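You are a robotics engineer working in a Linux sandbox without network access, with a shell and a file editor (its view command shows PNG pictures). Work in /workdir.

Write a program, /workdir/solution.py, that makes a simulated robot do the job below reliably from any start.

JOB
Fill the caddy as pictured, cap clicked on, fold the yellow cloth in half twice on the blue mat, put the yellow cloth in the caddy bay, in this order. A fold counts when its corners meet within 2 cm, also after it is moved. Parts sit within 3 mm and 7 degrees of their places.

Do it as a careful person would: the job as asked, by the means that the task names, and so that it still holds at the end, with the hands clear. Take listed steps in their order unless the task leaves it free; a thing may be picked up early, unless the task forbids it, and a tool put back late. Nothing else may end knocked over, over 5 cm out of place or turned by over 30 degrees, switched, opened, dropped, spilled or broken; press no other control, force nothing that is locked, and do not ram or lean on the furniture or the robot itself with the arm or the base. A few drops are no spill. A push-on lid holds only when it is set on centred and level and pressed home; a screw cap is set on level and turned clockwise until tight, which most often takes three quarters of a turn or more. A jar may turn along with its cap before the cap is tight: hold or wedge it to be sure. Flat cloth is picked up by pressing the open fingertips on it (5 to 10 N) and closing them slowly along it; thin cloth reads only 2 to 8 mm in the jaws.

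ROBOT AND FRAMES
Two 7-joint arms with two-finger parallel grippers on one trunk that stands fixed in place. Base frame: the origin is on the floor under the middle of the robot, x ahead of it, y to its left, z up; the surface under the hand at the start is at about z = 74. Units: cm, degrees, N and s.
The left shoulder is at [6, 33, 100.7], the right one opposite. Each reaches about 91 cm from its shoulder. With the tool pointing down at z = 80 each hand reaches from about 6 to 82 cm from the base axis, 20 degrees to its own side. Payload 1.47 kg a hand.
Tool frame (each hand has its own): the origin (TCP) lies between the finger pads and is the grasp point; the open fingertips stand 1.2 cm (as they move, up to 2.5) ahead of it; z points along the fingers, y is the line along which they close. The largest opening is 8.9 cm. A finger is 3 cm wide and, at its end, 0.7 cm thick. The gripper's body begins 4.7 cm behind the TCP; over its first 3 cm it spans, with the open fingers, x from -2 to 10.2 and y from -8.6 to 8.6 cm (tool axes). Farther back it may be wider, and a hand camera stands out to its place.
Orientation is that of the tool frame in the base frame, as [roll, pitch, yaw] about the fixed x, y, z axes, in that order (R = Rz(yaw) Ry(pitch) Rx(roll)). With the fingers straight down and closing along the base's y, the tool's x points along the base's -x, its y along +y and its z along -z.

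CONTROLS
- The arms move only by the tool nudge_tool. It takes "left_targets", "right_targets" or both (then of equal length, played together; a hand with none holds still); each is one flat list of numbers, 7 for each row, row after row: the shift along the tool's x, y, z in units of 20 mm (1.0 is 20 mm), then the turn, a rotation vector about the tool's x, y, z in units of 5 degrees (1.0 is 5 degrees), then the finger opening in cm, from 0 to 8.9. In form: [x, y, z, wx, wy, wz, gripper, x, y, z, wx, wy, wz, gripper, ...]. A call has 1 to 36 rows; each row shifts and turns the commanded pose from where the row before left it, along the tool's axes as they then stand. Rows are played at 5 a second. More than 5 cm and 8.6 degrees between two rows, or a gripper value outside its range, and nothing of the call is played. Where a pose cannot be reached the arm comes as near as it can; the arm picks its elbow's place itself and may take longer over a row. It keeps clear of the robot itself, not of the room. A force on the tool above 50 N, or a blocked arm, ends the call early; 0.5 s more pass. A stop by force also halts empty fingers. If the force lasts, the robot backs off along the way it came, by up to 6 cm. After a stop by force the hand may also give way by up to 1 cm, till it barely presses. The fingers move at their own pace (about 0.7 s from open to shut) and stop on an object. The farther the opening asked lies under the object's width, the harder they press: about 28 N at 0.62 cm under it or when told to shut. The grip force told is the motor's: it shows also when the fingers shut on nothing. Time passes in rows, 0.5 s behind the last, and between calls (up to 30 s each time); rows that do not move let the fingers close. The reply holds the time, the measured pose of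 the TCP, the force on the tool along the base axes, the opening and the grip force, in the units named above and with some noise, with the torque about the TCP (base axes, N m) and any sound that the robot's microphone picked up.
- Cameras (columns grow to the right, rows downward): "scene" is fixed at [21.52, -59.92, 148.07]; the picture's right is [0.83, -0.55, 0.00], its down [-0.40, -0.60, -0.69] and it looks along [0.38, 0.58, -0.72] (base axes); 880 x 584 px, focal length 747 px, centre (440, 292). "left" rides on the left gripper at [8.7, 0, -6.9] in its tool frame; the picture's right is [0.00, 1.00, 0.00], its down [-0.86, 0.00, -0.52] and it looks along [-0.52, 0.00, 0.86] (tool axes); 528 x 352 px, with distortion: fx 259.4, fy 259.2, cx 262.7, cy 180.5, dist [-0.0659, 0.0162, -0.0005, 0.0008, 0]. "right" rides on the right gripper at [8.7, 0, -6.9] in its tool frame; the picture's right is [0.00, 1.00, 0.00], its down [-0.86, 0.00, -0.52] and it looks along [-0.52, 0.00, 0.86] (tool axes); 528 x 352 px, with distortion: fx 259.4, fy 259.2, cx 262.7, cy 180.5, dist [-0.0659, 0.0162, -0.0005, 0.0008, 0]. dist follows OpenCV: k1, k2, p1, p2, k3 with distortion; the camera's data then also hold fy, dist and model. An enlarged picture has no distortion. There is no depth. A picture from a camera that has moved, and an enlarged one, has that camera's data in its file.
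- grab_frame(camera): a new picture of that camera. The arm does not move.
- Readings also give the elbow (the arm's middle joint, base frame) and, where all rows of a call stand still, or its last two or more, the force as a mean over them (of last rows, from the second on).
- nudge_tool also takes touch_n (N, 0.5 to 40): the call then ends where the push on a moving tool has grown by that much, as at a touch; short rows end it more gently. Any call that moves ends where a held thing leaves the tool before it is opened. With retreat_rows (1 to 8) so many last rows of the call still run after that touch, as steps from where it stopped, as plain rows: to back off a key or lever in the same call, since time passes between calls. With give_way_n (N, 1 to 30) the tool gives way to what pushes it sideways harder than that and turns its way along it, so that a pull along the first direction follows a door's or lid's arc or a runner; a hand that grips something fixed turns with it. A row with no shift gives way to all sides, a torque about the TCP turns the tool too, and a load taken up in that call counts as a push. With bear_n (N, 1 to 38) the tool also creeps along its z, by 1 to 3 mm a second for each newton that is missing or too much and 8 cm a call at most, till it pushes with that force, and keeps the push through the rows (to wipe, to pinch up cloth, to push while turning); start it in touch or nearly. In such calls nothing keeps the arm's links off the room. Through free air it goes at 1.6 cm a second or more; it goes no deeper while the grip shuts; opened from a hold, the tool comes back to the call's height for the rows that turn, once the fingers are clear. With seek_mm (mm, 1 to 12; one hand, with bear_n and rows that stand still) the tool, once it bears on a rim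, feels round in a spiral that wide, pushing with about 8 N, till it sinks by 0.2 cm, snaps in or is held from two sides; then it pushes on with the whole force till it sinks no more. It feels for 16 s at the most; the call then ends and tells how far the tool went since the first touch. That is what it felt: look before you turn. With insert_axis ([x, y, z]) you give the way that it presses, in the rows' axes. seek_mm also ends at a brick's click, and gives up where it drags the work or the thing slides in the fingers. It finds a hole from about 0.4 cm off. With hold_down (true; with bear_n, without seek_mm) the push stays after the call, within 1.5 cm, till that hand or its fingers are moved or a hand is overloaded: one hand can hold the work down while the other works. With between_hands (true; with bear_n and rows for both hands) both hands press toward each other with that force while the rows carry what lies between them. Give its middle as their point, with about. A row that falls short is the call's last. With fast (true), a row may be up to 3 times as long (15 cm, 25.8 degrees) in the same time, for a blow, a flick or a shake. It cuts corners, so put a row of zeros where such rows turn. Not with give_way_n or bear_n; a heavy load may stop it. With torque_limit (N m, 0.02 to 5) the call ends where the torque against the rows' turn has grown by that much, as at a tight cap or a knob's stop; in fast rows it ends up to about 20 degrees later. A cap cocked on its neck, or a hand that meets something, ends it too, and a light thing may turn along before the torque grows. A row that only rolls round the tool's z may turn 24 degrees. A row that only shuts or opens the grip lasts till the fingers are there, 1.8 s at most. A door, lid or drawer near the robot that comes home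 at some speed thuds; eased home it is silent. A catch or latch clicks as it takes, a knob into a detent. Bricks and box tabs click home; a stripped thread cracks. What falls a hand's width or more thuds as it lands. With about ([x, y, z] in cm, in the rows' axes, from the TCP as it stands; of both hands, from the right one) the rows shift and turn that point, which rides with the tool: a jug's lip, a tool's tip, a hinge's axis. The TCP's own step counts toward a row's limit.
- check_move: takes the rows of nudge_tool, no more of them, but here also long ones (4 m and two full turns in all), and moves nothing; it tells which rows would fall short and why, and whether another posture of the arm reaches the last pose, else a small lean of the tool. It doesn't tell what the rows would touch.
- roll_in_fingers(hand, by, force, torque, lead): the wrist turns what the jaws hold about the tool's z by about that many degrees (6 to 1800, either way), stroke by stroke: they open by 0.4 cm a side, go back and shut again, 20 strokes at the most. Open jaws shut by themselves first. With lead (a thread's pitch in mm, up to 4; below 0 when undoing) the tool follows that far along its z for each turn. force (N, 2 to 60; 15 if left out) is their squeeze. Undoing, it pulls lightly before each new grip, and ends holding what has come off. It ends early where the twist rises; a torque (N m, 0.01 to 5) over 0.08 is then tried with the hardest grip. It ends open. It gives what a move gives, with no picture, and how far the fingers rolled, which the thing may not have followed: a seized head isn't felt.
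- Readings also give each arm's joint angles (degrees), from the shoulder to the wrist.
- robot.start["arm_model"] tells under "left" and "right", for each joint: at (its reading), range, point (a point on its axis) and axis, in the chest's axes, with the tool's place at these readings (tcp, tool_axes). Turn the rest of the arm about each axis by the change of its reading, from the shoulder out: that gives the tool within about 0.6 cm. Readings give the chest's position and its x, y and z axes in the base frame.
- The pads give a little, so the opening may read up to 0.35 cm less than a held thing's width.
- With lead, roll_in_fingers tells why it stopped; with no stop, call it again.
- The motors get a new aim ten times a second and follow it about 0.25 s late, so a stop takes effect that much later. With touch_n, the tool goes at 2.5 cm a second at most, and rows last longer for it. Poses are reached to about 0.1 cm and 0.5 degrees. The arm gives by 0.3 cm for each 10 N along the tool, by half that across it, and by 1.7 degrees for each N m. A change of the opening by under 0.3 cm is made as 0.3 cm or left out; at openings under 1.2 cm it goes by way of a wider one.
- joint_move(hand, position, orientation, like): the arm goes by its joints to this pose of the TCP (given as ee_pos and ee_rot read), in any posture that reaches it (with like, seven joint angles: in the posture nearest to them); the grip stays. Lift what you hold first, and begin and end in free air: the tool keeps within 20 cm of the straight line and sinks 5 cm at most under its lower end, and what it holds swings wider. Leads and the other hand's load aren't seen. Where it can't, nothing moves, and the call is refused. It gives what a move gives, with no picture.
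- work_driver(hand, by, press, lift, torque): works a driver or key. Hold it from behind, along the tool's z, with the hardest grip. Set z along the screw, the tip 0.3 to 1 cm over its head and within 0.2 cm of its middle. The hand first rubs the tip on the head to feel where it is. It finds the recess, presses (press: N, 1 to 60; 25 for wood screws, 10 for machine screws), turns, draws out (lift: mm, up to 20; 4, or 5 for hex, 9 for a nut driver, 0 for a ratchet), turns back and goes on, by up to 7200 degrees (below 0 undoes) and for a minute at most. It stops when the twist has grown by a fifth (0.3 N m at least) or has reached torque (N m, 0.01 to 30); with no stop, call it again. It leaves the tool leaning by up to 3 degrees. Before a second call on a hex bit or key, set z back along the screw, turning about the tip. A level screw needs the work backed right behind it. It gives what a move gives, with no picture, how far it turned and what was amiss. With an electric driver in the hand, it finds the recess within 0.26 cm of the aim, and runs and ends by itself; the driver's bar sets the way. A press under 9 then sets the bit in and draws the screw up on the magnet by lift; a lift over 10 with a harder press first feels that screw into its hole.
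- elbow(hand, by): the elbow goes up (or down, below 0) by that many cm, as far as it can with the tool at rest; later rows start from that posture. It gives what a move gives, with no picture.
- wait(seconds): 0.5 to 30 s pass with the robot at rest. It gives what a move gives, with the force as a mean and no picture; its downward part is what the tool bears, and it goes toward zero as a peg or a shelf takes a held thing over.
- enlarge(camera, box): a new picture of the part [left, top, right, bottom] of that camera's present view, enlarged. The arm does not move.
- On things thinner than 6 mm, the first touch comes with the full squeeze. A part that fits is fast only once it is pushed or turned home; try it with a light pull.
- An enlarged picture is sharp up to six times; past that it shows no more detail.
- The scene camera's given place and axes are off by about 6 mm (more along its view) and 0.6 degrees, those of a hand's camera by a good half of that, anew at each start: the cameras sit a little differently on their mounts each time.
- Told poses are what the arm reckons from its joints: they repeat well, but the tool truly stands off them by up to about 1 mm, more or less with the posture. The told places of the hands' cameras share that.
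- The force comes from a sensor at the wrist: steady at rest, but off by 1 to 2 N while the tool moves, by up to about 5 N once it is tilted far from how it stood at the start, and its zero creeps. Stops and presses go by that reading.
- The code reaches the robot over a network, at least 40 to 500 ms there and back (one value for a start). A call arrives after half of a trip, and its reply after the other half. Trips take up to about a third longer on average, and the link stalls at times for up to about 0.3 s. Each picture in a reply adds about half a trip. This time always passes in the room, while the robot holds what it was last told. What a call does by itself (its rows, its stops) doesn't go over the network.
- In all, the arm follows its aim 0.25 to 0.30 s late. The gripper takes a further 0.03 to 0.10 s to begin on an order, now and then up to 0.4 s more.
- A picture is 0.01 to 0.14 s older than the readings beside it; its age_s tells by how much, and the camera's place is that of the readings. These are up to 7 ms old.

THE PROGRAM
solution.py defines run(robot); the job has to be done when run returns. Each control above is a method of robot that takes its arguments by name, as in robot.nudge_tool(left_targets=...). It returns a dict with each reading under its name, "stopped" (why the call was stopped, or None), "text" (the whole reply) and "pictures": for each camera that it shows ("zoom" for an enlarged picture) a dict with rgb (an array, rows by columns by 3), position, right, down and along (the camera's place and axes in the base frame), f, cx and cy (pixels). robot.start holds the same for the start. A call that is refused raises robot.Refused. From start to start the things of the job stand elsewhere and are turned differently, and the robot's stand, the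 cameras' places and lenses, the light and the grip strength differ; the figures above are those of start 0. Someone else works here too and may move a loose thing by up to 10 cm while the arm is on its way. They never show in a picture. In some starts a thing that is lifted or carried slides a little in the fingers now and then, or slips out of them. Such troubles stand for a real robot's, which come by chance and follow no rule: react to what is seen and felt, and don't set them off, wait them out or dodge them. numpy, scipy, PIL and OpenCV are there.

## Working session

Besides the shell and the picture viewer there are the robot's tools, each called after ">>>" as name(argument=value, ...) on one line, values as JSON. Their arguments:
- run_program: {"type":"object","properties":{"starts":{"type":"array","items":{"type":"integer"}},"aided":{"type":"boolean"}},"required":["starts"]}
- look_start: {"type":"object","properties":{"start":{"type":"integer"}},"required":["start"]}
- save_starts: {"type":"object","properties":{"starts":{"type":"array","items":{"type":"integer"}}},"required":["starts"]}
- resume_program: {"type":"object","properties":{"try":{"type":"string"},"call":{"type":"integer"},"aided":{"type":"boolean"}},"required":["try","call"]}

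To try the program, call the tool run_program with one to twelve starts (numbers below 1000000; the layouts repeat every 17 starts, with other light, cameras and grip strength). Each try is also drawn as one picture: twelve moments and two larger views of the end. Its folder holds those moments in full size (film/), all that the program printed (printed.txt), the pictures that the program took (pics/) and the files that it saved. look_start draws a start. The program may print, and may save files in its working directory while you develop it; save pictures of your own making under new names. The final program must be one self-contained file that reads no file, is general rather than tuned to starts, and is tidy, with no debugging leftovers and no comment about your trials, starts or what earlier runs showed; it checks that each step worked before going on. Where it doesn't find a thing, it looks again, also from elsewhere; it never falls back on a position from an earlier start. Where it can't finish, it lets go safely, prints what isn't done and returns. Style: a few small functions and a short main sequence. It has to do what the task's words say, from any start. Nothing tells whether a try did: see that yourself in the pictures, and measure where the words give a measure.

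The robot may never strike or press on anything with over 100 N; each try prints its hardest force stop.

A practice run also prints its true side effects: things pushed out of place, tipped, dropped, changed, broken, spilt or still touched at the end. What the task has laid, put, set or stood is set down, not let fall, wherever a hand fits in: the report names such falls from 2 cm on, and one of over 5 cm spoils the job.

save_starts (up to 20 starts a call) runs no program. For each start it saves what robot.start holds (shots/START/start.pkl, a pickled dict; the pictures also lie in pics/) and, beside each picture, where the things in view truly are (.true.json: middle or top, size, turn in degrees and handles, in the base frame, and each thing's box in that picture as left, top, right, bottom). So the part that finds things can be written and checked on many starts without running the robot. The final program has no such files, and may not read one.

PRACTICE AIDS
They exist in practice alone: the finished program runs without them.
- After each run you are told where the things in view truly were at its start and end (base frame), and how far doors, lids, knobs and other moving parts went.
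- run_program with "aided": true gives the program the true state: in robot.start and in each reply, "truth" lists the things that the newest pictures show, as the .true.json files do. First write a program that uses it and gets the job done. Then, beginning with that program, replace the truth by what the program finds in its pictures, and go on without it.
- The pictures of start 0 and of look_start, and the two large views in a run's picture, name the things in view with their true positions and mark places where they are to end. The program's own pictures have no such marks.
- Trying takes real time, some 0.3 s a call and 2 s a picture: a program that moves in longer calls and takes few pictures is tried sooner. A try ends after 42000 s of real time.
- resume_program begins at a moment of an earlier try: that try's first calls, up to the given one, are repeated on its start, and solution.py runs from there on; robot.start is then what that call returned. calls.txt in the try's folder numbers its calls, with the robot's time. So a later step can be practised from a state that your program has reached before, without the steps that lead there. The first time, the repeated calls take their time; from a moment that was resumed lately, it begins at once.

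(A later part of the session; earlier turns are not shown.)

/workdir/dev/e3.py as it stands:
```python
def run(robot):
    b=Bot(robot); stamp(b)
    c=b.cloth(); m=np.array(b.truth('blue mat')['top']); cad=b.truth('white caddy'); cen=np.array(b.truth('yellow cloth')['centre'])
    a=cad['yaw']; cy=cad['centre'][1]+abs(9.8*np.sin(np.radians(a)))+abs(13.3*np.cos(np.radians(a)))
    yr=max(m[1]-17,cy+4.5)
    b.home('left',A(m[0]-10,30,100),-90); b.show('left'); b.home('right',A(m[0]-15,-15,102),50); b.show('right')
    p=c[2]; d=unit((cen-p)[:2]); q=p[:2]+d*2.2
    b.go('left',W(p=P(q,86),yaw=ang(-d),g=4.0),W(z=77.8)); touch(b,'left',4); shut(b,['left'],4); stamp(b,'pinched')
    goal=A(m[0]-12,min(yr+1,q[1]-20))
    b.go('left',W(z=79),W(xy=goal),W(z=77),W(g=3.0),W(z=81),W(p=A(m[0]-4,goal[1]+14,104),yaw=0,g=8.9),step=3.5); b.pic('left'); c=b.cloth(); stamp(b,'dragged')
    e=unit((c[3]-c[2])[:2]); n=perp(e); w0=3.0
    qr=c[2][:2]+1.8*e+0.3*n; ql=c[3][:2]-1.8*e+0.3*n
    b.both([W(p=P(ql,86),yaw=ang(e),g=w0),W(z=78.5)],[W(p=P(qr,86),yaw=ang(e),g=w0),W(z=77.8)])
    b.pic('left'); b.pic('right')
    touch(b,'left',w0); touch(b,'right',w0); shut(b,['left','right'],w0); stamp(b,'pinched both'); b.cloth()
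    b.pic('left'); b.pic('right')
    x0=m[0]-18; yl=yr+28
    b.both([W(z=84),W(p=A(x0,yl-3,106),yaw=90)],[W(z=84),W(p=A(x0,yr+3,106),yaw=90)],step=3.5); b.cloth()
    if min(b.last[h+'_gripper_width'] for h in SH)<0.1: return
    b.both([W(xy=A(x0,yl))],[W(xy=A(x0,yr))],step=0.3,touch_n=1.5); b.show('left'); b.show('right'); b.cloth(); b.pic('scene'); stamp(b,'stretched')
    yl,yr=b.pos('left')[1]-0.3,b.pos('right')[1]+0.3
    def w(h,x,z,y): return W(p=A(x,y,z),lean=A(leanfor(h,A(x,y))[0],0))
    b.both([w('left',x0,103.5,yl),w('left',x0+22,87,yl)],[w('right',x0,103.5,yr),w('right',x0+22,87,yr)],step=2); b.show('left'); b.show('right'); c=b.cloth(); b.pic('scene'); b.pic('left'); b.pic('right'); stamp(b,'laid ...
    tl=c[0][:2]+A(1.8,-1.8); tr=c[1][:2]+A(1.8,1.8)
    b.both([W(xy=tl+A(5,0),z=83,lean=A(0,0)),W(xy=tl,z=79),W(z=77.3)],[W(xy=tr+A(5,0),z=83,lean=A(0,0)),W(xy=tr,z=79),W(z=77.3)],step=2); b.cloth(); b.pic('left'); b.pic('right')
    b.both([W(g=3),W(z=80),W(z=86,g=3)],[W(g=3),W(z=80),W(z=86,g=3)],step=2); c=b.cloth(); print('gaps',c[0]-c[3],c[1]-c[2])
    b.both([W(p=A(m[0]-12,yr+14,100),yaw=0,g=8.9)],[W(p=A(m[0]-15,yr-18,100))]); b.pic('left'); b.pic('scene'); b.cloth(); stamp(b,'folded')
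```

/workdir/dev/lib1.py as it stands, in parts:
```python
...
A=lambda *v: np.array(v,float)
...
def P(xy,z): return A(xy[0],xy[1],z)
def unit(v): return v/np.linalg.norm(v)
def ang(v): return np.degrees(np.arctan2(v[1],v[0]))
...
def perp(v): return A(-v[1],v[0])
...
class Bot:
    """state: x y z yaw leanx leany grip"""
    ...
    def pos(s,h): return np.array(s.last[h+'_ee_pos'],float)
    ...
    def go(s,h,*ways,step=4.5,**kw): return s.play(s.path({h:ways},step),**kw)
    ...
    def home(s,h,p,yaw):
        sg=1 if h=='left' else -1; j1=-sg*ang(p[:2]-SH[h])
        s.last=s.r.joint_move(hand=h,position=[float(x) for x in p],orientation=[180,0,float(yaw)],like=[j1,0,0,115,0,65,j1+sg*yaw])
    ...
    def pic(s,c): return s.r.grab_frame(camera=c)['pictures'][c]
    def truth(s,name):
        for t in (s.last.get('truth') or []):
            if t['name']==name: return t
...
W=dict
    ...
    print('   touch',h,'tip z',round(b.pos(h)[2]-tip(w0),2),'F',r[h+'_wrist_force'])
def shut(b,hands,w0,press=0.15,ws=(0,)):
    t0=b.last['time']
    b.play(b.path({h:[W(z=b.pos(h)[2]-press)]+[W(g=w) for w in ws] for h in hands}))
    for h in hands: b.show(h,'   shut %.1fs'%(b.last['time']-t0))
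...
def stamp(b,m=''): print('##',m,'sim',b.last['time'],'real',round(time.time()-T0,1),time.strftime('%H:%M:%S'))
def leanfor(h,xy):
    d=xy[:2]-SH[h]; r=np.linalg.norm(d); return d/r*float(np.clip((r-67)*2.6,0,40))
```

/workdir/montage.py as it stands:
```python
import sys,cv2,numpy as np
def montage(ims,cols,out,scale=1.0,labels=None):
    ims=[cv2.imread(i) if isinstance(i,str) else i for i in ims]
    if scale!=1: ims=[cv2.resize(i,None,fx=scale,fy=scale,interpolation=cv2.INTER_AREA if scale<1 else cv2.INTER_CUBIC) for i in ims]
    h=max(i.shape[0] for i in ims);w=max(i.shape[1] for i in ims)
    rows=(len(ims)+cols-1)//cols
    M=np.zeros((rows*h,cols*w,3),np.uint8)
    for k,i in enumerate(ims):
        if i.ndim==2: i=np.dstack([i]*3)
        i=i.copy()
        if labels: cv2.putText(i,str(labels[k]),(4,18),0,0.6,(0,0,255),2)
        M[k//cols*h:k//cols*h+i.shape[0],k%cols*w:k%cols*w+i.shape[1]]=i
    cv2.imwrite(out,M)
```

>>> run_program(starts=[10,5,3,1,8,14], aided=true)

```text
start 10: the program ran to its end; ended at 33 s after 16 calls; force stops 0; side effects: cc cloth is still touched; picture: runs/006_start10/film.png
truly, at the start (base frame, cm): white caddy middle [59.7, -13.3, 75.3], turned -90.0 degrees; screen spray middle [46.5, -29.4, 79.3], turned 103.0 degrees; dust brush middle [40.1, -18.7, 78.4], turned -79.0 degrees; swab tube middle [42.2, -23.1, 78.0], turned 81.0 degrees; cleaning putty pot middle [40.8, -11.4, 76.1], turned -3.0 degrees; spray cap middle [39.2, -4.8, 75.4], turned 154.0 degrees; yellow cloth middle [53.9, 44.8, 75.7], its own corners [[57.8, 49.8, 74.1], [50.7, 47.4, 74.1], [44.6, 37.2, 74.2], [65.9, 43.9, 74.1]], 28% lying open; blue mat top [55.2, 18.5, 74.1], turned -90.0 degrees; caddy bay top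 [56.2, -13.3, 74.4], turned -90.0 degrees; white charging lead middle [47.6, -36.5, 74.2]; wide white plug middle [59.0, -33.8, 74.4], turned -90.0 degrees; slim white plug middle [59.0, -39.2, 74.4], turned -90.0 degrees; blue cased phone middle [73.2, -35.1, 78.9], turned -90.0 degrees
truly, at the end (base frame, cm): white caddy middle [59.7, -13.3, 75.3], turned -90.0 degrees; screen spray middle [46.5, -29.4, 79.3], turned 103.0 degrees; dust brush middle [40.1, -18.7, 78.4], turned -79.0 degrees; swab tube middle [42.2, -23.1, 78.0], turned 81.0 degrees; cleaning putty pot middle [40.8, -11.4, 76.1], turned -3.0 degrees; spray cap middle [39.2, -4.8, 75.4], turned 154.0 degrees; yellow cloth middle [37.7, 8.9, 85.2], its own corners [[44.7, 13.9, 74.2], [32.0, 3.4, 77.2], [37.2, 2.6, 103.2], [40.1, 2.9, 78.3]], 13% lying open; blue mat top [55.2, 18.5, 74.1], turned -90.0 degrees; caddy bay top [56.2, -13.3, 74.4], turned -90.0 degrees
##  sim 0.0 real 0.1 11:48:41
 cloth [[57.8, 49.8, 74.1], [50.7, 47.4, 74.1], [44.6, 37.2, 74.2], [65.9, 43.9, 74.1]] open 0.28 top 79.9 sides [ 7.5 11.9 22.3 10. ]
 t 2.4 left [ 45.2   29.98 100.01 -90.1   -0.2   -0.1 ] F [-0.4, -0.2, -0.3] w 8.89 0.1 J [  5 -16  -1 128   0  68 -86]
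 t 5.8 right [ 40.2  -15.03 102.02  50.     0.15  -0.13] F [0.1, -0.3, -0.2] w 8.89 0.0 J [ 26 -18   2 126   0  71 -23]
   touch left tip z 74.33 F [-0.2, 0.3, 0.8]
   shut 1.5s t 11.4 left [  46.53   38.66   76.9  -140.6     0.51    0.16] F [0.1, -0.7, 7.5] w 0.22 26.8 J [   4   11  -12  142    5   27 -152]
## pinched sim 11.4 real 33.9 11:49:14
 cloth [[49.2, 31.3, 74.2], [44.8, 27.5, 74.2], [43.3, -0.3, 74.2], [62.7, 20.7, 74.6]] open 0.49 top 78.6 sides [ 5.8 27.8 28.6 17.2]
## dragged sim 19.3 real 75.0 11:49:55
   touch left tip z 74.29 F [-0.3, -0.1, 1.5]
   touch right tip z 74.36 F [-0.1, -0.3, 1.2]
  SHORT right 0.55 [33.2, 25.8, 8.6, 118.5, -6.3, 35.4, -1.1] ['time: 28.7', 'left_gripper_width: 0.0', 'left_finger_force: 19.7', 'right_gripper_width: 0.32', 'right_finger_force: 26.6']
   shut 2.3s t 28.7 left [61.32 19.55 76.71 47.2  -0.01  0.14] F [-0.8, 0.1, 2.9] w 0.0 19.7 J [ 25  35 -13 104  11  42  54]
   shut 2.3s t 28.7 right [44.57  1.32 77.16 47.2   0.48  0.51] F [2.0, -0.9, 7.6] w 0.32 26.6 J [ 33  26   9 118  -6  35  -1]
## pinched both sim 28.7 real 136.5 11:50:57
 cloth [[49.2, 31.3, 74.2], [44.8, 27.4, 74.2], [43.2, -0.2, 74.9], [63.2, 20.4, 74.3]] open 0.47 top 78.6 sides [ 5.9 27.7 28.7 17.7]
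  SHORT right 0.57 [32.8, 1.7, 17.8, 100.6, -0.6, 77.6, -39.1] ['time: 33.3', 'left_gripper_width: 0.0', 'left_finger_force: 19.9', 'right_gripper_width: 0.25', 'right_finger_force: 26.4']
 cloth [[44.7, 13.9, 74.2], [32.4, 3.1, 77.2], [37.2, 2.6, 103.2], [39.4, 2.1, 78.3]] open 0.13 top 103.8 sides [16.6 26.4 25.  13.6]

start 5: the program ran to its end; ended at 34 s after 16 calls; force stops 0; side effects: cc cloth is still touched; picture: runs/006_start5/film.png
truly, at the start (base frame, cm): white caddy middle [64.8, -13.2, 75.3], turned -93.0 degrees; screen spray middle [43.5, -29.3, 79.3], turned 145.0 degrees; dust brush middle [46.2, -22.3, 78.4], turned -58.0 degrees; swab tube middle [50.5, -27.7, 78.0], turned -115.0 degrees; cleaning putty pot middle [44.9, -10.1, 76.1], turned -86.0 degrees; spray cap middle [44.2, -16.3, 75.4], turned 38.0 degrees; yellow cloth middle [63.6, 51.4, 75.7], its own corners [[68.3, 56.6, 74.4], [60.3, 53.8, 74.1], [55.4, 42.1, 74.6], [74.6, 50.2, 74.1]], 27% lying open; blue mat top [60.2, 18.5, 74.1], turned -90.0 degrees; caddy bay top [61.3, -13.0, 74.4], turned -93.0 degrees; white charging lead middle [52.6, -36.5, 74.2]
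truly, at the end (base frame, cm): white caddy middle [64.8, -13.2, 75.3], turned -93.0 degrees; screen spray middle [43.5, -29.3, 79.3], turned 145.0 degrees; dust brush middle [46.2, -22.3, 78.4], turned -58.0 degrees; swab tube middle [50.5, -27.7, 78.0], turned -115.0 degrees; cleaning putty pot middle [44.9, -10.1, 76.1], turned -86.0 degrees; spray cap middle [44.2, -16.3, 75.4], turned 38.0 degrees; yellow cloth middle [42.3, 8.7, 86.2], its own corners [[49.6, 18.1, 74.2], [38.0, 3.0, 79.6], [42.3, 3.3, 104.0], [50.6, 4.6, 79.5]], 16% lying open; blue mat top [60.2, 18.5, 74.1], turned -90.0 degrees; caddy bay top [61.3, -13.0, 74.4], turned -93.0 degrees
##  sim 0.0 real 0.1 11:48:40
 cloth [[68.3, 56.6, 74.4], [60.3, 53.8, 74.1], [55.4, 42.1, 74.6], [74.6, 50.2, 74.1]] open 0.27 top 80.0 sides [ 8.5 12.7 20.8  9. ]
 t 2.2 left [ 50.16  29.99  99.98 -90.    -0.1    0.2 ] F [-0.2, -0.2, -0.2] w 8.89 0.1 J [  5  -6  -1 118   0  68 -86]
 t 5.2 right [ 45.22 -15.04 102.02  49.8    0.01  -0.14] F [-0.2, 0.3, -0.1] w 8.89 0.0 J [ 26  -9  -1 118   0  71 -25]
   touch left tip z 74.24 F [-0.2, 0.1, 1.3]
   shut 1.4s t 10.4 left [  57.09   43.62   76.69 -131.4    -0.      0.  ] F [0.6, -1.0, 4.3] w 0.21 27.6 J [  -6   27   -5  116    4   36 -146]
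## pinched sim 10.4 real 37.9 11:49:18
 cloth [[53.3, 31.9, 74.2], [48.4, 26.7, 74.2], [46.5, 0.1, 74.6], [68.0, 18.5, 74.3]] open 0.48 top 78.3 sides [ 7.1 26.7 28.3 19.9]
## dragged sim 18.0 real 78.8 11:49:59
   touch left tip z 74.41 F [0.2, -0.1, 0.8]
   touch right tip z 74.36 F [0.1, 0.1, 0.8]
  slow: rows 2 took 5.7
   shut 5.7s t 30.2 left [66.46 17.49 76.81 40.7   0.14 -0.01] F [-0.7, 0.2, 2.2] w 0.0 0.4 J [ 26  45 -15  88  14  50  47]
   shut 5.7s t 30.2 right [47.73  1.59 76.82 40.7   0.07 -0.08] F [-0.3, -0.1, 3.5] w 0.32 7.5 J [ 35  30   5 111  -4  39   2]
## pinched both sim 30.2 real 176.4 11:51:37
 cloth [[53.1, 31.7, 74.2], [48.4, 26.4, 74.2], [46.5, 0.5, 75.0], [68.7, 17.9, 74.2]] open 0.46 top 78.1 sides [ 7.1 26.  28.2 20.8]
 cloth [[49.6, 18.1, 74.2], [37.9, 2.7, 79.7], [42.3, 3.3, 104.0], [50.1, 4.7, 79.3]] open 0.17 top 104.4 sides [20.1 24.7 25.9 14.3]

start 3: the program ran to its end; ended at 37 s after 16 calls; force stops 0; side effects: cc cloth is still touched; picture: runs/006_start3/film.png
truly, at the start (base frame, cm): white caddy middle [47.9, -19.4, 75.3], turned -88.0 degrees; screen spray middle [35.5, -35.0, 79.3], turned -30.0 degrees; dust brush middle [31.2, -22.0, 78.4], turned -90.0 degrees; swab tube middle [29.4, -14.8, 78.0], turned -55.0 degrees; cleaning putty pot middle [28.9, -27.8, 76.1], turned -117.0 degrees; spray cap middle [43.3, -35.9, 75.4], turned 68.0 degrees; yellow cloth middle [48.3, 37.9, 75.4], its own corners [[53.7, 42.8, 74.1], [44.8, 40.5, 74.1], [37.4, 30.2, 74.2], [58.9, 34.9, 74.1]], 29% lying open; blue mat top [45.2, 13.5, 74.1], turned -90.0 degrees; caddy bay top [44.4, -19.5, 74.4], turned -88.0 degrees; wide white plug middle [49.0, -38.8, 74.4], turned -90.0 degrees; white charging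 lead middle [37.6, -41.5, 74.2]; blue cased phone middle [63.2, -40.1, 78.9], turned -90.0 degrees; slim white plug middle [49.0, -44.2, 74.4], turned -90.0 degrees; caddy leaflet middle [74.9, 12.5, 87.3], turned -91.0 degrees; wide black plug middle [49.0, -49.8, 74.4], turned -90.0 degrees; black charging lead middle [37.6, -52.5, 74.2]
truly, at the end (base frame, cm): white caddy middle [47.9, -19.4, 75.3], turned -88.0 degrees; screen spray middle [35.5, -35.0, 79.3], turned -30.0 degrees; spray cap middle [43.3, -35.9, 75.4], turned 68.0 degrees; yellow cloth middle [27.7, 2.6, 86.6], its own corners [[36.6, 9.7, 74.2], [21.1, -1.2, 82.0], [27.3, -2.9, 103.2], [28.6, -0.6, 77.6]], 15% lying open; blue mat top [45.2, 13.5, 74.1], turned -90.0 degrees; caddy bay top [44.4, -19.5, 74.4], turned -88.0 degrees
##  sim 0.0 real 0.3 11:48:40
 cloth [[53.7, 42.8, 74.1], [44.8, 40.5, 74.1], [37.4, 30.2, 74.2], [58.9, 34.9, 74.1]] open 0.29 top 78.7 sides [ 9.2 12.7 22.   9.5]
 t 2.3 left [ 35.16  29.99 100.03 -90.     0.     0.  ] F [-0.1, -0.1, -0.1] w 8.88 0.0 J [  7 -37  -1 144   0  73 -84]
 t 5.7 right [ 30.17 -15.02 102.02  49.9    0.14   0.01] F [0.2, -0.4, -0.1] w 8.88 0.1 J [ 37 -35   0 140   0  76 -13]
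   touch left tip z 74.36 F [-0.3, 0.2, 1.3]
   shut 1.6s t 11.7 left [  39.45   31.41   76.89 -144.8     0.36    0.01] F [0.4, -1.1, 7.2] w 0.24 28.3 J [  20    0  -17  157    0   23 -142]
## pinched sim 11.7 real 35.4 11:49:15
 cloth [[41.1, 25.7, 74.2], [34.7, 21.4, 74.2], [31.1, -3.8, 74.2], [54.2, 11.0, 74.4]] open 0.47 top 78.2 sides [ 7.7 25.5 27.4 19.7]
## dragged sim 19.7 real 83.3 11:50:03
   touch left tip z 74.36 F [-0.1, 0.0, 0.6]
   touch right tip z 74.46 F [-0.2, 0.1, 1.2]
  slow: rows 2 took 6.0
   shut 6.0s t 32.3 left [52.53 10.18 76.78 32.5   0.28 -0.06] F [-0.1, 0.3, 2.7] w 0.0 22.5 J [ 27  26   0 118   0  36  58]
   shut 6.0s t 32.3 right [32.47 -2.52 76.89 32.6   0.19 -0.11] F [-0.3, -0.6, 4.0] w 0.29 5.7 J [ 37  10  11 143  -5  27  20]
## pinched both sim 32.3 real 168.9 11:51:28
 cloth [[41.1, 25.7, 74.2], [34.7, 21.4, 74.2], [30.4, -3.7, 74.3], [54.3, 10.4, 74.2]] open 0.46 top 78.2 sides [ 7.7 25.5 27.7 20.2]
 cloth [[36.6, 9.7, 74.2], [20.5, -1.6, 82.2], [27.2, -2.9, 103.2], [28.6, -1.1, 77.6]] open 0.16 top 104.8 sides [21.2 22.1 25.7 13.9]

start 1: the program ran to its end; ended at 33 s after 16 calls; force stops 0; side effects: none; picture: runs/006_start1/film.png
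truly, at the start (base frame, cm): white caddy middle [51.6, -12.5, 75.4], turned 175.0 degrees; screen spray middle [48.1, -31.0, 79.3], turned -137.0 degrees; dust brush middle [34.2, -30.2, 78.4], turned -90.0 degrees; swab tube middle [36.2, -22.2, 78.0], turned -93.0 degrees; cleaning putty pot middle [36.6, -15.0, 76.1], turned -91.0 degrees; spray cap middle [58.1, -30.9, 75.4], turned 18.0 degrees; yellow cloth middle [50.4, 28.5, 75.8], its own corners [[53.9, 35.2, 74.5], [46.8, 30.5, 74.1], [43.9, 16.6, 74.2], [61.3, 29.4, 74.2]], 27% lying open; blue mat top [50.2, 8.5, 74.1], turned -90.0 degrees; caddy bay top [51.8, -9.0, 74.6], turned 175.0 degrees; wide white plug middle [54.0, -43.8, 74.4], turned -90.0 degrees; white charging lead middle [42.6, -46.5, 74.2]; caddy leaflet middle [79.6, 6.6, 87.3], turned -88.0 degrees; blue cased phone middle [68.2, -45.1, 78.9], turned -90.0 degrees; slim white plug middle [54.0, -49.2, 74.4], turned -90.0 degrees
truly, at the end (base frame, cm): white caddy middle [51.0, -12.0, 75.4], turned 173.0 degrees; screen spray middle [48.1, -31.0, 79.3], turned -137.0 degrees; dust brush middle [34.2, -30.2, 78.4], turned -90.0 degrees; swab tube middle [36.2, -22.2, 78.0], turned -93.0 degrees; cleaning putty pot middle [36.6, -15.0, 76.1], turned -91.0 degrees; spray cap middle [58.1, -30.9, 75.4], turned 18.0 degrees; yellow cloth middle [44.2, 13.8, 75.3], its own corners [[46.8, 25.4, 76.0], [42.5, 20.3, 74.2], [41.1, -3.2, 74.2], [57.3, 16.3, 74.3]], 38% lying open; blue mat top [50.2, 8.5, 74.1], turned -90.0 degrees; caddy bay top [51.5, -8.6, 74.6], turned 173.0 degrees
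##  sim 0.0 real 0.1 11:48:39
 cloth [[53.9, 35.2, 74.5], [46.8, 30.5, 74.1], [43.9, 16.6, 74.2], [61.3, 29.4, 74.2]] open 0.27 top 80.0 sides [ 8.5 14.2 21.6  9.4]
 t 2.2 left [ 40.14  30.01  99.96 -90.    -0.    -0.  ] F [0.0, 0.0, 0.1] w 8.87 0.0 J [  6 -26  -1 136  -1  70 -84]
 t 5.6 right [ 35.22 -14.99 102.02  49.8    0.13   0.15] F [-0.4, 0.0, 0.1] w 8.87 0.1 J [ 31 -26   0 134   0  73 -18]
   touch left tip z 74.29 F [0.0, 0.0, 1.0]
   shut 1.4s t 10.4 left [  45.15   18.46   76.75 -118.6     0.3    -0.28] F [0.9, -0.2, 3.7] w 0.2 28.3 J [ 16  12   4 140  -2  27 -97]
## pinched sim 10.4 real 37.0 11:49:15
 cloth [[46.8, 25.4, 76.1], [42.5, 20.3, 74.2], [41.5, -3.3, 74.2], [56.9, 16.5, 74.3]] open 0.38 top 78.4 sides [ 6.9 23.6 25.1 13.6]
## dragged sim 16.8 real 71.1 11:49:50
  SHORT right 1.11 [34.7, 18.9, 5.9, 125.6, -3.6, 35.0, -9.4] ['time: 19.6', 'left_gripper_width: 3.04', 'left_finger_force: 0.0', 'right_gripper_width: 3.19', 'right_finger_force: 13.6']
  stopped: stopped in row 4 (right hand): the held thing left the tool; the commanded pose is now the measured one
   touch left tip z 74.47 F [0.2, -0.1, 0.1]
   touch right tip z 75.72 F [-0.6, -0.7, 3.2]
  slow: rows 2 took 5.8
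   shut 5.8s t 28.2 left [55.47 15.14 76.76 52.3  -0.16  0.12] F [0.1, -0.2, 0.4] w 0.0 20.0 J [ 22  28  -2 115   2  37  71]
   shut 5.8s t 28.2 right [42.34 -1.25 78.1  52.6   0.44  0.42] F [-1.7, 1.0, 4.3] w 2.15 22.5 J [ 35  20   6 126  -4  34  -9]
## pinched both sim 28.2 real 151.9 11:51:10
 cloth [[46.8, 25.4, 76.0], [42.5, 20.3, 74.2], [41.2, -3.2, 74.2], [57.3, 16.3, 74.2]] open 0.38 top 78.4 sides [ 6.9 23.5 25.3 14. ]
 cloth [[46.8, 25.4, 76.0], [42.5, 20.3, 74.2], [41.1, -3.2, 74.2], [57.3, 16.3, 74.3]] open 0.38 top 78.4 sides [ 6.9 23.5 25.4 14. ]

start 8: the program crashed; ended at 23 s after 13 calls; force stops 0; side effects: cc cloth is still touched; picture: runs/006_start8/film.png
truly, at the start (base frame, cm): white caddy middle [74.5, -17.4, 75.4], turned -172.0 degrees; screen spray middle [60.0, -42.5, 79.3], turned 134.0 degrees; dust brush middle [56.6, -29.3, 78.4], turned -128.0 degrees; swab tube middle [53.4, -40.6, 78.0], turned -23.0 degrees; cleaning putty pot middle [58.9, -19.3, 76.1], turned -179.0 degrees; spray cap middle [83.0, -37.7, 75.4], turned 76.0 degrees; yellow cloth middle [74.4, 23.8, 75.7], its own corners [[79.6, 29.6, 74.7], [70.9, 26.5, 74.1], [64.3, 13.8, 74.2], [85.1, 21.1, 74.2]], 29% lying open; blue mat top [70.2, 3.5, 74.1], turned -90.0 degrees; caddy bay top [74.0, -13.9, 74.6], turned -172.0 degrees; white charging lead middle [62.6, -51.5, 74.2]; wide white plug middle [74.0, -48.8, 74.4], turned -90.0 degrees
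truly, at the end (base frame, cm): white caddy middle [74.5, -17.4, 75.4], turned -172.0 degrees; screen spray middle [60.0, -42.5, 79.3], turned 134.0 degrees; dust brush middle [56.6, -29.3, 78.4], turned -128.0 degrees; swab tube middle [53.4, -40.6, 78.0], turned -23.0 degrees; cleaning putty pot middle [58.9, -19.3, 76.1], turned -179.0 degrees; spray cap middle [83.0, -37.7, 75.4], turned 76.0 degrees; yellow cloth middle [67.0, 9.5, 75.1], its own corners [[72.1, 21.5, 74.2], [63.5, 19.4, 74.2], [56.6, -6.7, 74.2], [81.7, 5.9, 74.2]], 50% lying open; blue mat top [70.2, 3.5, 74.1], turned -90.0 degrees; caddy bay top [74.0, -13.9, 74.6], turned -172.0 degrees; caddy leaflet middle [99.9, 1.4, 87.3], turned -90.0 degrees; white charging lead middle [62.6, -51.5, 74.2]
width: 8.88', 'left_finger_force: 0.1', 'left hand out of reach, approached as far as the arm can: row 13 (row 13: the arm would meet the other arm; short by 1.2 cm and 6.0 degrees)', 'right_gripper_width: 8.88', 'right_finger_force: 0.1']
 cloth [[72.1, 21.5, 74.2], [63.5, 19.4, 74.2], [56.6, -6.6, 74.2], [81.7, 5.9, 74.2]] open 0.5 top 78.8 sides [ 8.9 26.9 28.  18.3]
## dragged sim 14.9 real 66.1 11:49:46
  SHORT left 24.0 [25.1, 44.1, 14.3, 81.2, -11.8, 56.1, -91.3] ['time: 16.6', 'left_gripper_width: 2.96', 'left_finger_force: 0.0', 'left hand out of reach, approached as far as the arm can: row 1 (row 1: the arm would meet the other arm; short by 1.2 cm and 8.0 degrees)', 'right_gripper_width: 3.0', 'right_finger_force: 0.1', 'right hand out of reach, approached as far as the arm can: row 1 (row 1: the arm would meet the other arm; short by 0.9 cm and 1.0 degrees)']
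  SHORT right 26.19 [22.7, 8.9, -2.8, 97.4, 0.4, 73.7, -30.2] ['time: 16.6', 'left_gripper_width: 2.96', 'left_finger_force: 0.0', 'left hand out of reach, approached as far as the arm can: row 1 (row 1: the arm would meet the other arm; short by 1.2 cm and 8.0 degrees)', 'right_gripper_width: 3.0', 'right_finger_force: 0.1', 'right hand out of reach, approached as far as the arm can: row 1 (row 1: the arm would meet the other arm; short by 0.9 cm and 1.0 degrees)']
   touch left tip z 74.34 F [-0.1, 0.6, 1.5]
Traceback (most recent call last):
  File "solution.py", line 106, in run
    touch(b,'left',w0); touch(b,'right',w0); shut(b,['left','right'],w0); stamp(b,'pinched both'); b.cloth()
                        ~~~~~^^^^^^^^^^^^^^
  File "solution.py", line 82, in touch
    r=b.go(h,W(z=74+tip(w0)-0.5,g=w0),step=0.5,touch_n=3)
  File "solution.py", line 64, in go
    def go(s,h,*ways,step=4.5,**kw): return s.play(s.path({h:ways},step),**kw)
                                            ~~~~~~^^^^^^^^^^^^^^^^^^^^^^^^^^^^
  File "solution.py", line 39, in play
    s.last=s.r.nudge_tool(**a,**kw)
           ~~~~~~~~~~~~~~^^^^^^^^^^
Refused: row 1 steps farther than a row can; nothing moved

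start 14: the program ran to its end; ended at 28 s after 16 calls; force stops 0; side effects: cc cloth is still touched; picture: runs/006_start14/film.png
truly, at the start (base frame, cm): white caddy middle [74.7, -18.3, 75.3], turned -90.0 degrees; screen spray middle [72.1, -32.1, 79.3], turned -104.0 degrees; dust brush middle [54.4, -22.4, 78.4], turned -67.0 degrees; swab tube middle [55.6, -17.7, 78.0], turned -111.0 degrees; cleaning putty pot middle [55.2, -10.3, 76.1], turned -42.0 degrees; spray cap middle [57.3, -30.6, 75.4], turned -116.0 degrees; yellow cloth middle [66.6, 41.5, 75.8], its own corners [[69.8, 47.5, 74.5], [62.2, 43.2, 74.1], [60.1, 30.7, 76.1], [78.1, 41.8, 74.2]], 27% lying open; blue mat top [70.2, 13.5, 74.1], turned -90.0 degrees; caddy bay top [71.2, -18.3, 74.4], turned -90.0 degrees
truly, at the end (base frame, cm): white caddy middle [74.7, -18.3, 75.3], turned -90.0 degrees; screen spray middle [72.1, -32.1, 79.3], turned -104.0 degrees; dust brush middle [54.4, -22.4, 78.4], turned -67.0 degrees; swab tube middle [55.6, -17.7, 78.0], turned -111.0 degrees; cleaning putty pot middle [55.2, -10.3, 76.1], turned -42.0 degrees; spray cap middle [57.3, -30.6, 75.4], turned -116.0 degrees; yellow cloth middle [52.7, 4.1, 87.0], its own corners [[54.9, 10.8, 74.2], [54.5, -1.8, 81.6], [52.2, -2.7, 104.6], [56.6, -1.1, 78.7]], 13% lying open; blue mat top [70.2, 13.5, 74.1], turned -90.0 degrees; caddy bay top [71.2, -18.3, 74.4], turned -90.0 degrees
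##  sim 0.0 real 0.2 11:48:40
 cloth [[69.8, 47.5, 74.5], [62.2, 43.2, 74.1], [60.1, 30.7, 76.1], [78.1, 41.8, 74.2]] open 0.27 top 80.4 sides [ 8.7 12.8 21.2 10.1]
 t 2.2 left [ 60.21  30.02  99.92 -90.    -0.2   -0.1 ] F [0.2, -0.2, 0.2] w 8.88 0.1 J [  1  13   3  95  -1  72 -86]
 t 5.3 right [ 55.23 -14.98 101.97  50.1    0.    -0.  ] F [-0.1, -0.1, -0.1] w 8.88 0.0 J [ 20   9   0  97   0  74 -30]
   touch left tip z 74.37 F [0.1, -0.1, 0.9]
   shut 1.4s t 10.0 left [  61.36   32.54   76.8  -121.      0.39   -0.12] F [0.7, -0.4, 3.8] w 0.33 28.0 J [  -4   32    5  109   -4   39 -118]
## pinched sim 10.0 real 35.9 11:49:16
 cloth [[63.5, 26.0, 74.2], [56.7, 21.8, 74.2], [56.2, -3.7, 74.3], [76.4, 13.6, 74.4]] open 0.45 top 78.3 sides [ 8.  25.5 26.6 17.9]
## dragged sim 17.2 real 74.7 11:49:55
   touch left tip z 74.39 F [-0.1, -0.3, 0.7]
   touch right tip z 74.33 F [0.2, 0.2, 0.9]
   shut 1.4s t 24.6 left [74.85 12.77 76.79 40.9  -0.08 -0.07] F [-0.1, -0.1, 1.8] w 0.0 22.9 J [ 21  71 -14  39  14  71  53]
   shut 1.4s t 24.6 right [57.47 -2.31 76.79 40.5   0.08  0.06] F [0.4, -0.6, 3.0] w 0.23 28.1 J [29 39  2 96 -2 45 -8]
## pinched both sim 24.6 real 121.5 11:50:41
 cloth [[63.6, 26.0, 74.2], [56.7, 21.7, 74.2], [55.8, -3.9, 75.5], [77.0, 12.9, 74.3]] open 0.44 top 78.3 sides [ 8.1 25.6 27.1 18.7]
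 cloth [[54.9, 10.8, 74.2], [54.4, -1.8, 81.5], [52.2, -2.7, 104.5], [56.5, -1.1, 78.7]] open 0.13 top 105.4 sides [14.6 23.1 26.2 12.8]
```

```bash
cd /workdir; ls runs/006_start10/pics/*.png | tr '\n' ' '; python3 -c "
from montage import *
import glob
ims=[]
for s in (10,5,14):
    f=sorted(glob.glob(f'runs/006_start{s}/pics/*.png'))[3:]
    ims+=[f[0],f[1],f[3],f[4]]
montage(ims,4,'tmp/a.png',0.9)
"
```

```text
runs/006_start10/pics/000_left.png runs/006_start10/pics/000_right.png runs/006_start10/pics/000_scene.png runs/006_start10/pics/010_left.png runs/006_start10/pics/012_left.png runs/006_start10/pics/013_right.png runs/006_start10/pics/018_left.png runs/006_start10/pics/019_right.png 
```

View /workdir/tmp/a.png

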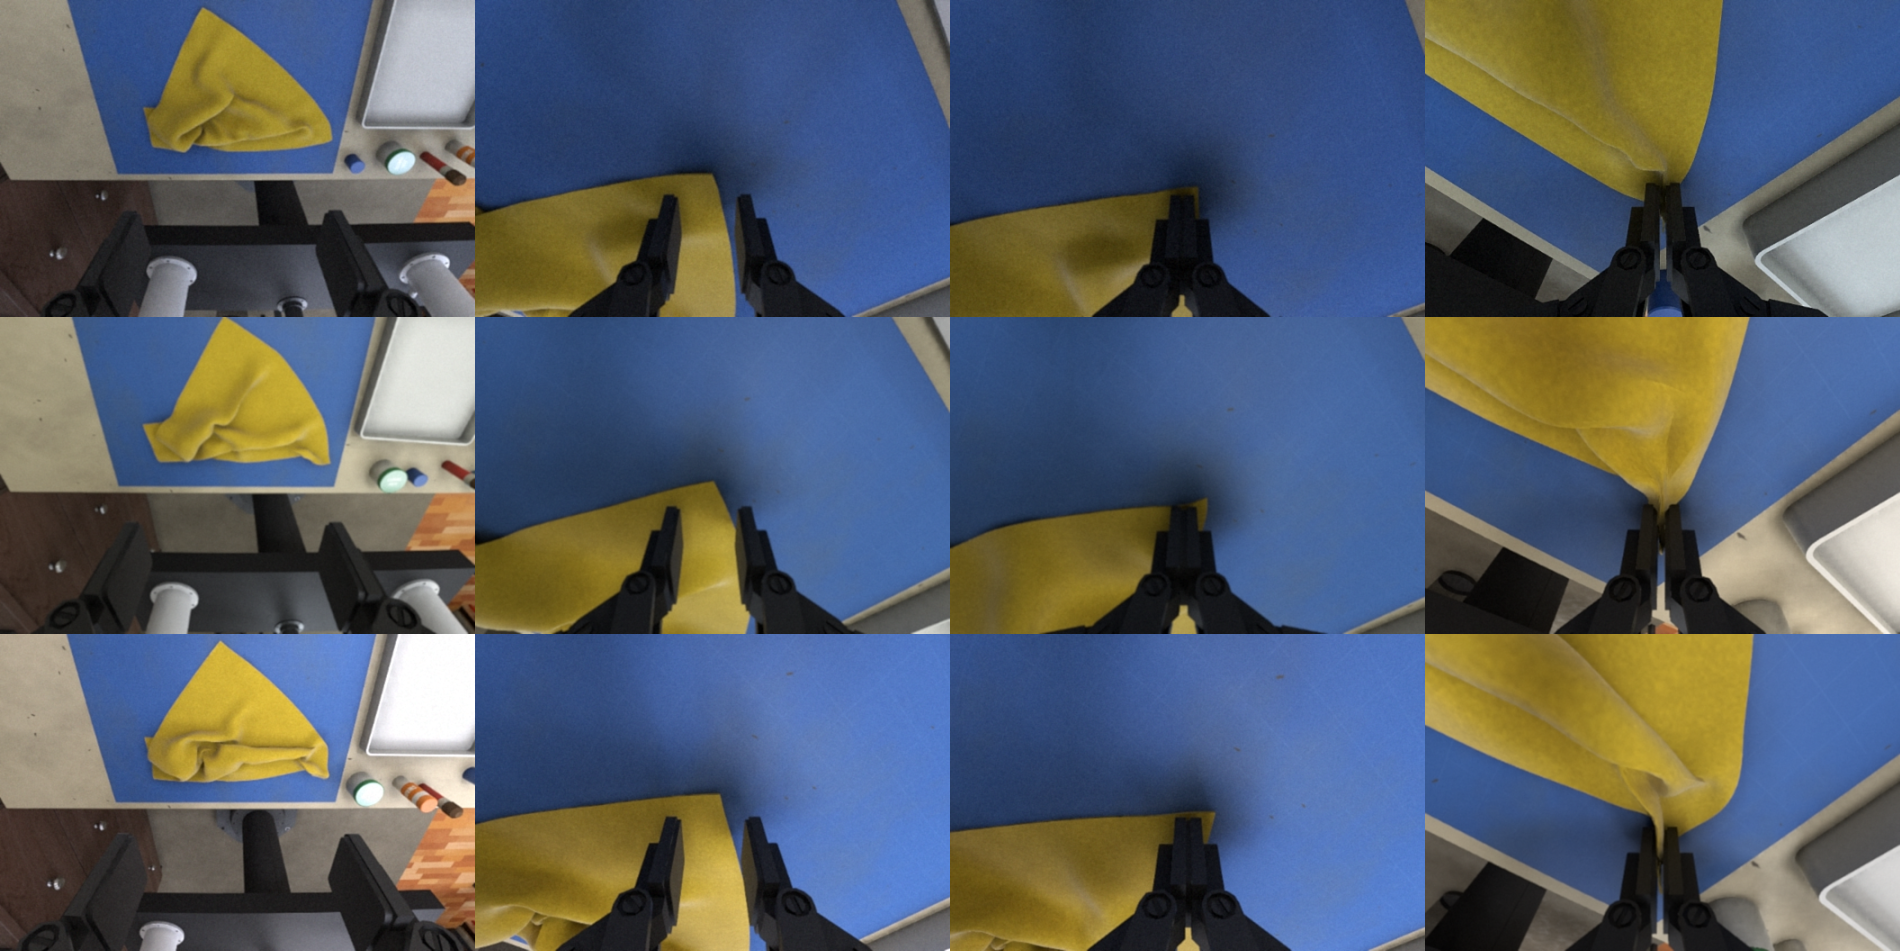

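```bash
cd /workdir/dev; cat ../runs/006_start10/calls.txt | tr '\n' ';'; cat ../tmp/load.txt | tail -2; cat > e4.py <<'E'
def run(robot):
    b=Bot(robot); b.pic('left'); b.last=robot.wait(seconds=0.5)
    # w0, centre depth, tilt, press, closing steps
    V=[(3.0,2.0,0,0.25,(0,)),(4.0,2.5,0,0.25,(0,)),(3.0,0.8,5,0.25,(0,)),(3.0,0.8,0,0.35,(0,)),(4.0,1.3,4,0.25,(0,)),(2.0,1.4,0,0.25,(0,)),(2.5,0.6,10,0.25,(0,)),(3.0,1.3,0,0.25,(0,)),(3.0,2.0,0,0.4,(0,))]
    for w0,dep,tilt,press,ws in V:
        c=np.array(b.truth('yellow cloth')['own_corners'])
        e=unit((c[3]-c[2])[:2]); n=perp(e)
        q=c[3][:2]-1.8*e+dep*n
        lean=n*tilt   # fingers point inward: outer finger lower?
        b.go('left',W(p=P(q-n*2.5*np.sin(np.radians(tilt))*-1,80),yaw=ang(e),lean=-lean*-1*-1,g=w0),W(z=77.6))
        b.go('left',W(z=76),step=0.5,touch_n=3); z=b.pos('left')[2]
        b.go('left',W(z=z-press)); F=b.last['left_wrist_force'][2]; T=b.last['left_wrist_torque']; b.pic('left'); t0=b.last['time']
        b.go('left',*[W(g=w) for w in ws]); F2=b.last['left_wrist_force'][2]; t1=b.last['time']
        b.go('left',W(z=80)); b.pic('left'); c2=np.array(b.truth('yellow cloth')['own_corners'])[3]-b.pos('left')
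        print((w0,dep,tilt,press),'z %.2f F %.1f %.1f'%(z,F,F2),T,'t %.1f'%(t1-t0),'w',b.last['left_gripper_width'],b.last['left_finger_force'],'corner e,n,z',A(c2[:2]@e,c2[:2]@n,c2[2]+2.45))
        b.go('left',W(z=77.3,xy=q+e*0.5-n*0.5),W(g=3.5),W(z=81))
    stamp(b)
E
cat lib1.py e4.py > ../solution.py
```

```text
1 2.4 s joint_move;2 5.8 s joint_move;3 8.3 s nudge_tool;4 9.9 s nudge_tool;5 11.4 s nudge_tool;6 19.3 s nudge_tool;7 19.5 s grab_frame;8 22.5 s nudge_tool;9 22.6 s grab_frame;10 22.9 s grab_frame;11 24.8 s nudge_tool;12 26.4 s nudge_tool;13 28.7 s nudge_tool;14 28.9 s grab_frame;15 29.1 s grab_frame;16 33.3 s nudge_tool; 11:51:35 up 50 min,  0 users,  load average: 0.01, 0.03, 0.00
 11:52:35 up 51 min,  0 users,  load average: 0.00, 0.02, 0.00
```

>>> resume_program(try="006_start10", call=7, aided=true)

```text
start 10: the program ran to its end; ended at 119 s after 74 calls; force stops 0; side effects: none; picture: runs/007_start10/film.png
truly, at the start (base frame, cm): white caddy middle [59.7, -13.3, 75.3], turned -90.0 degrees; screen spray middle [46.5, -29.4, 79.3], turned 103.0 degrees; dust brush middle [40.1, -18.7, 78.4], turned -79.0 degrees; swab tube middle [42.2, -23.1, 78.0], turned 81.0 degrees; cleaning putty pot middle [40.8, -11.4, 76.1], turned -3.0 degrees; spray cap middle [39.2, -4.8, 75.4], turned 154.0 degrees; yellow cloth middle [53.9, 44.8, 75.7], its own corners [[57.8, 49.8, 74.1], [50.7, 47.4, 74.1], [44.6, 37.2, 74.2], [65.9, 43.9, 74.1]], 28% lying open; blue mat top [55.2, 18.5, 74.1], turned -90.0 degrees; caddy bay top [56.2, -13.3, 74.4], turned -90.0 degrees; white charging lead middle [47.6, -36.5, 74.2]; wide white plug middle [59.0, -33.8, 74.4], turned -90.0 degrees; slim white plug middle [59.0, -39.2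, 74.4], turned -90.0 degrees; blue cased phone middle [73.2, -35.1, 78.9], turned -90.0 degrees
truly, at the end (base frame, cm): white caddy middle [59.7, -13.3, 75.3], turned -90.0 degrees; screen spray middle [46.5, -29.4, 79.3], turned 103.0 degrees; dust brush middle [40.1, -18.7, 78.4], turned -79.0 degrees; swab tube middle [42.2, -23.1, 78.0], turned 81.0 degrees; cleaning putty pot middle [40.8, -11.4, 76.1], turned -3.0 degrees; spray cap middle [39.2, -4.8, 75.4], turned 154.0 degrees; yellow cloth middle [52.9, 18.8, 74.8], its own corners [[54.0, 37.4, 74.3], [44.9, 27.5, 74.3], [46.0, -0.4, 74.2], [70.6, 14.2, 74.2]], 76% lying open; blue mat top [55.2, 18.5, 74.1], turned -90.0 degrees; caddy bay top [56.2, -13.3, 74.4], turned -90.0 degrees; caddy leaflet middle [84.8, 16.5, 87.3], turned -90.0 degrees; white charging lead middle [47.6, -36.5, 74.2]; wide white plug middle [59.0, -33.8, 74.4], turned -90.0 degrees; slim white plug middle [59.0, -39.2, 74.4], turned -90.0 degrees; black charging lead middle [47.6, -47.5, 74.2]; wide black plug middle [59.0, -44.8, 74.4], turned -90.0 degrees
  slow: rows 1 took 6.1
(3.0, 2.0, 0, 0.25) z 76.79 F 5.1 3.4 [0.07, 0.05, 0.0] t 6.1 w 0.14 0.2 corner e,n,z [ 1.65 -2.01 -0.71]
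  slow: rows 1 took 5.9
(4.0, 2.5, 0, 0.25) z 76.72 F 4.7 6.0 [0.02, 0.02, 0.01] t 5.9 w 0.29 4.7 corner e,n,z [ 1.63 -0.68 -1.31]
(3.0, 0.8, 5, 0.25) z 76.92 F 3.9 2.2 [0.15, 0.1, 0.01] t 1.4 w 0.0 21.6 corner e,n,z [ 1.73 -2.7  -3.14]
(3.0, 0.8, 0, 0.35) z 76.78 F 5.5 4.2 [0.11, 0.05, 0.03] t 1.6 w 0.0 20.2 corner e,n,z [ 1.98 -1.34 -2.99]
(4.0, 1.3, 4, 0.25) z 76.84 F 4.4 3.4 [0.13, 0.08, 0.02] t 1.6 w 0.0 21.3 corner e,n,z [ 1.64 -3.53 -2.98]
  slow: rows 1 took 6.0
(2.0, 1.4, 0, 0.25) z 76.82 F 4.7 3.4 [0.02, -0.02, 0.02] t 6.0 w 0.07 0.0 corner e,n,z [ 1.83 -1.65 -3.1 ]
(2.5, 0.6, 10, 0.25) z 77.05 F 4.5 -0.1 [0.24, -0.03, 0.04] t 1.5 w 0.0 21.2 corner e,n,z [ 1.71 -2.32 -3.25]
(3.0, 1.3, 0, 0.25) z 76.75 F 4.6 4.5 [0.08, -0.02, 0.02] t 1.6 w 0.22 26.3 corner e,n,z [-0.36 -1.74 -1.32]
  slow: rows 1 took 6.0
  SHORT left 0.54 [22.4, 42.2, -8.8, 85.9, 7.3, 52.5, 45.4] ['time: 117.2', 'left_gripper_width: 0.29', 'left_finger_force: 5.9', 'right_gripper_width: 8.89', 'right_finger_force: 0.0']
(3.0, 2.0, 0, 0.4) z 76.78 F 6.6 5.9 [0.05, -0.02, 0.02] t 6.0 w 0.29 5.9 corner e,n,z [ 1.15 -1.27 -0.74]
##  sim 119.0 real 610.7 12:03:53
```

```bash
cd /workdir; python3 -c "
from montage import *
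import glob
f=sorted(glob.glob('runs/007_start10/pics/*_left.png'))[-18:]
ims=[cv2.imread(x)[110:352,130:400] for x in f]
montage(ims,6,'tmp/a.png',1.15,[k//2 for k in range(18)])
"
```

```text
(no output)
```

View /workdir/tmp/a.png

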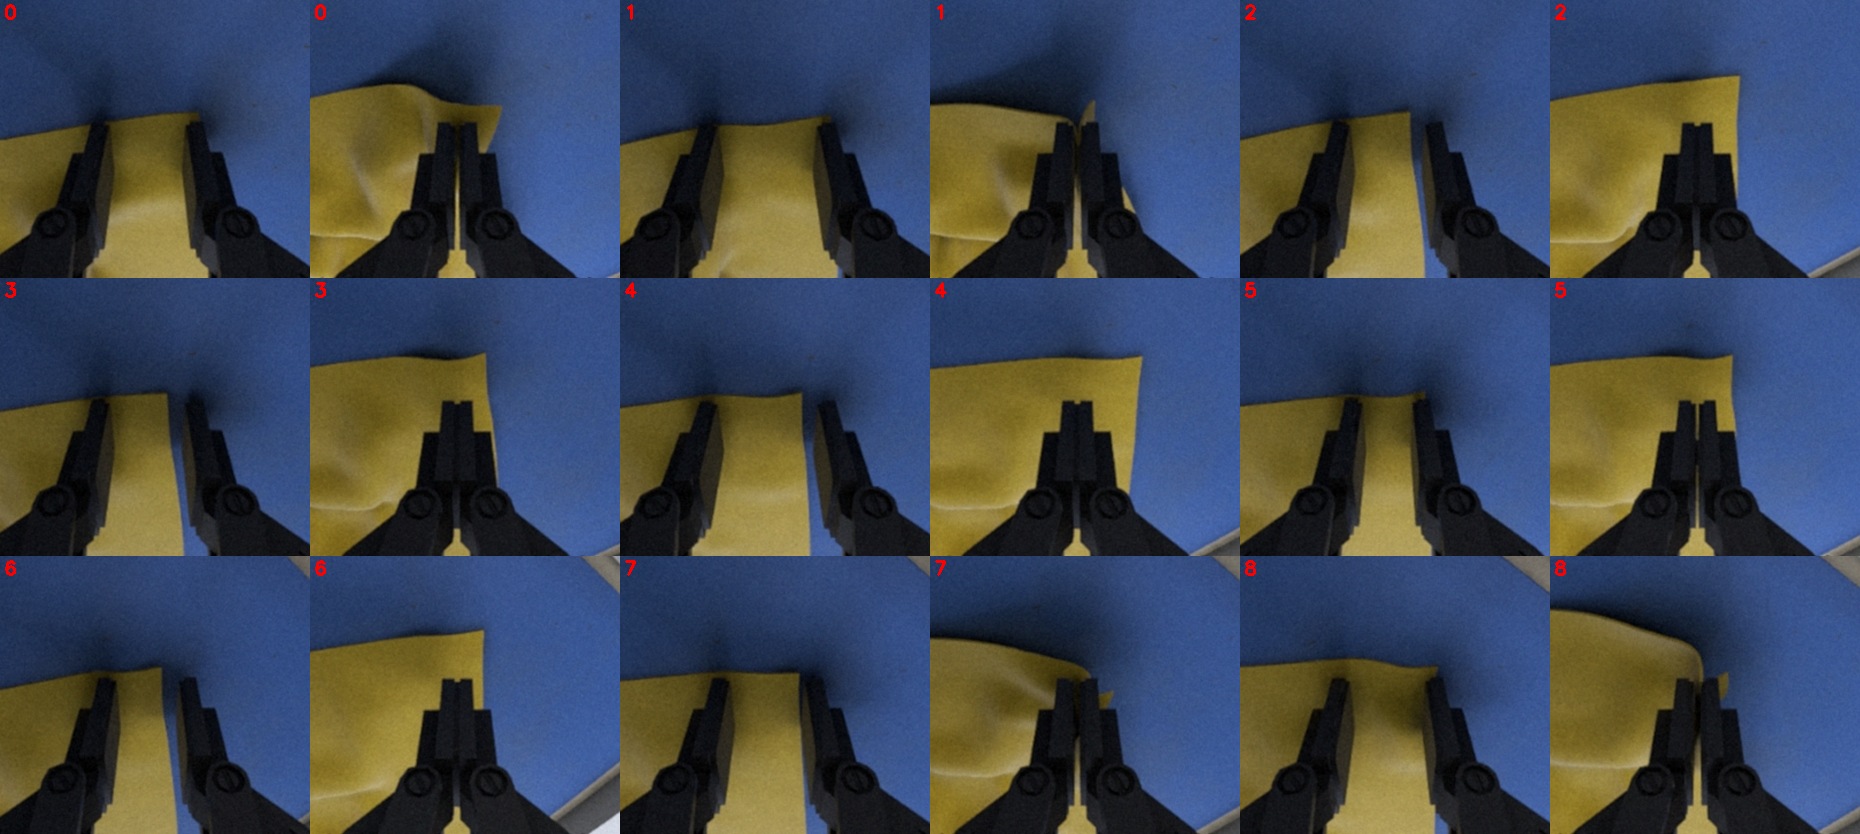

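```bash
cd /workdir/dev; cat >> lib1.py <<'E'
import builtins
def print(*a,**k):
    with open('log.txt','a') as f: builtins.print(*a,file=f,**k)
E
sed -i 's/def shut(b,hands,w0,press=0.15/def shut(b,hands,w0,press=0.35/' lib1.py
python3 - <<'E'
s=open('e3.py').read()
s=s.replace("b.home('right',A(m[0]-15,-15,102),50)","b.home('right',A(m[0]-15,-28,102),50)")
s=s.replace("goal=A(m[0]-12,min(yr+1,q[1]-20))","goal=A(m[0]-15,yr+1)")
s=s.replace("w0=3.0","w0=4.0").replace("+0.3*n","+2.4*n")
s=s.replace("W(p=P(ql,86),yaw=ang(e),g=w0)","W(p=P(ql,86),yaw=ang(e),g=w0,lean=e*(leanfor('left',ql)@e))")
s=s.replace("W(p=A(x0,yl-3,106),yaw=90)","W(p=A(x0,yl-3,106),yaw=90,lean=A(0,0))")
s=s.replace("tl=c[0][:2]+A(1.8,-1.8); tr=c[1][:2]+A(1.8,1.8)","tl=c[0][:2]+A(1.2,-1.8); tr=c[1][:2]+A(1.2,1.8)")
s=s.replace("W(g=3),W(z=80),W(z=86,g=3)","W(g=3),W(z=80),W(z=86)")
open('e5.py','w').write(s)
E
cat lib1.py e5.py > ../solution.py
```

```text
(no output)
```

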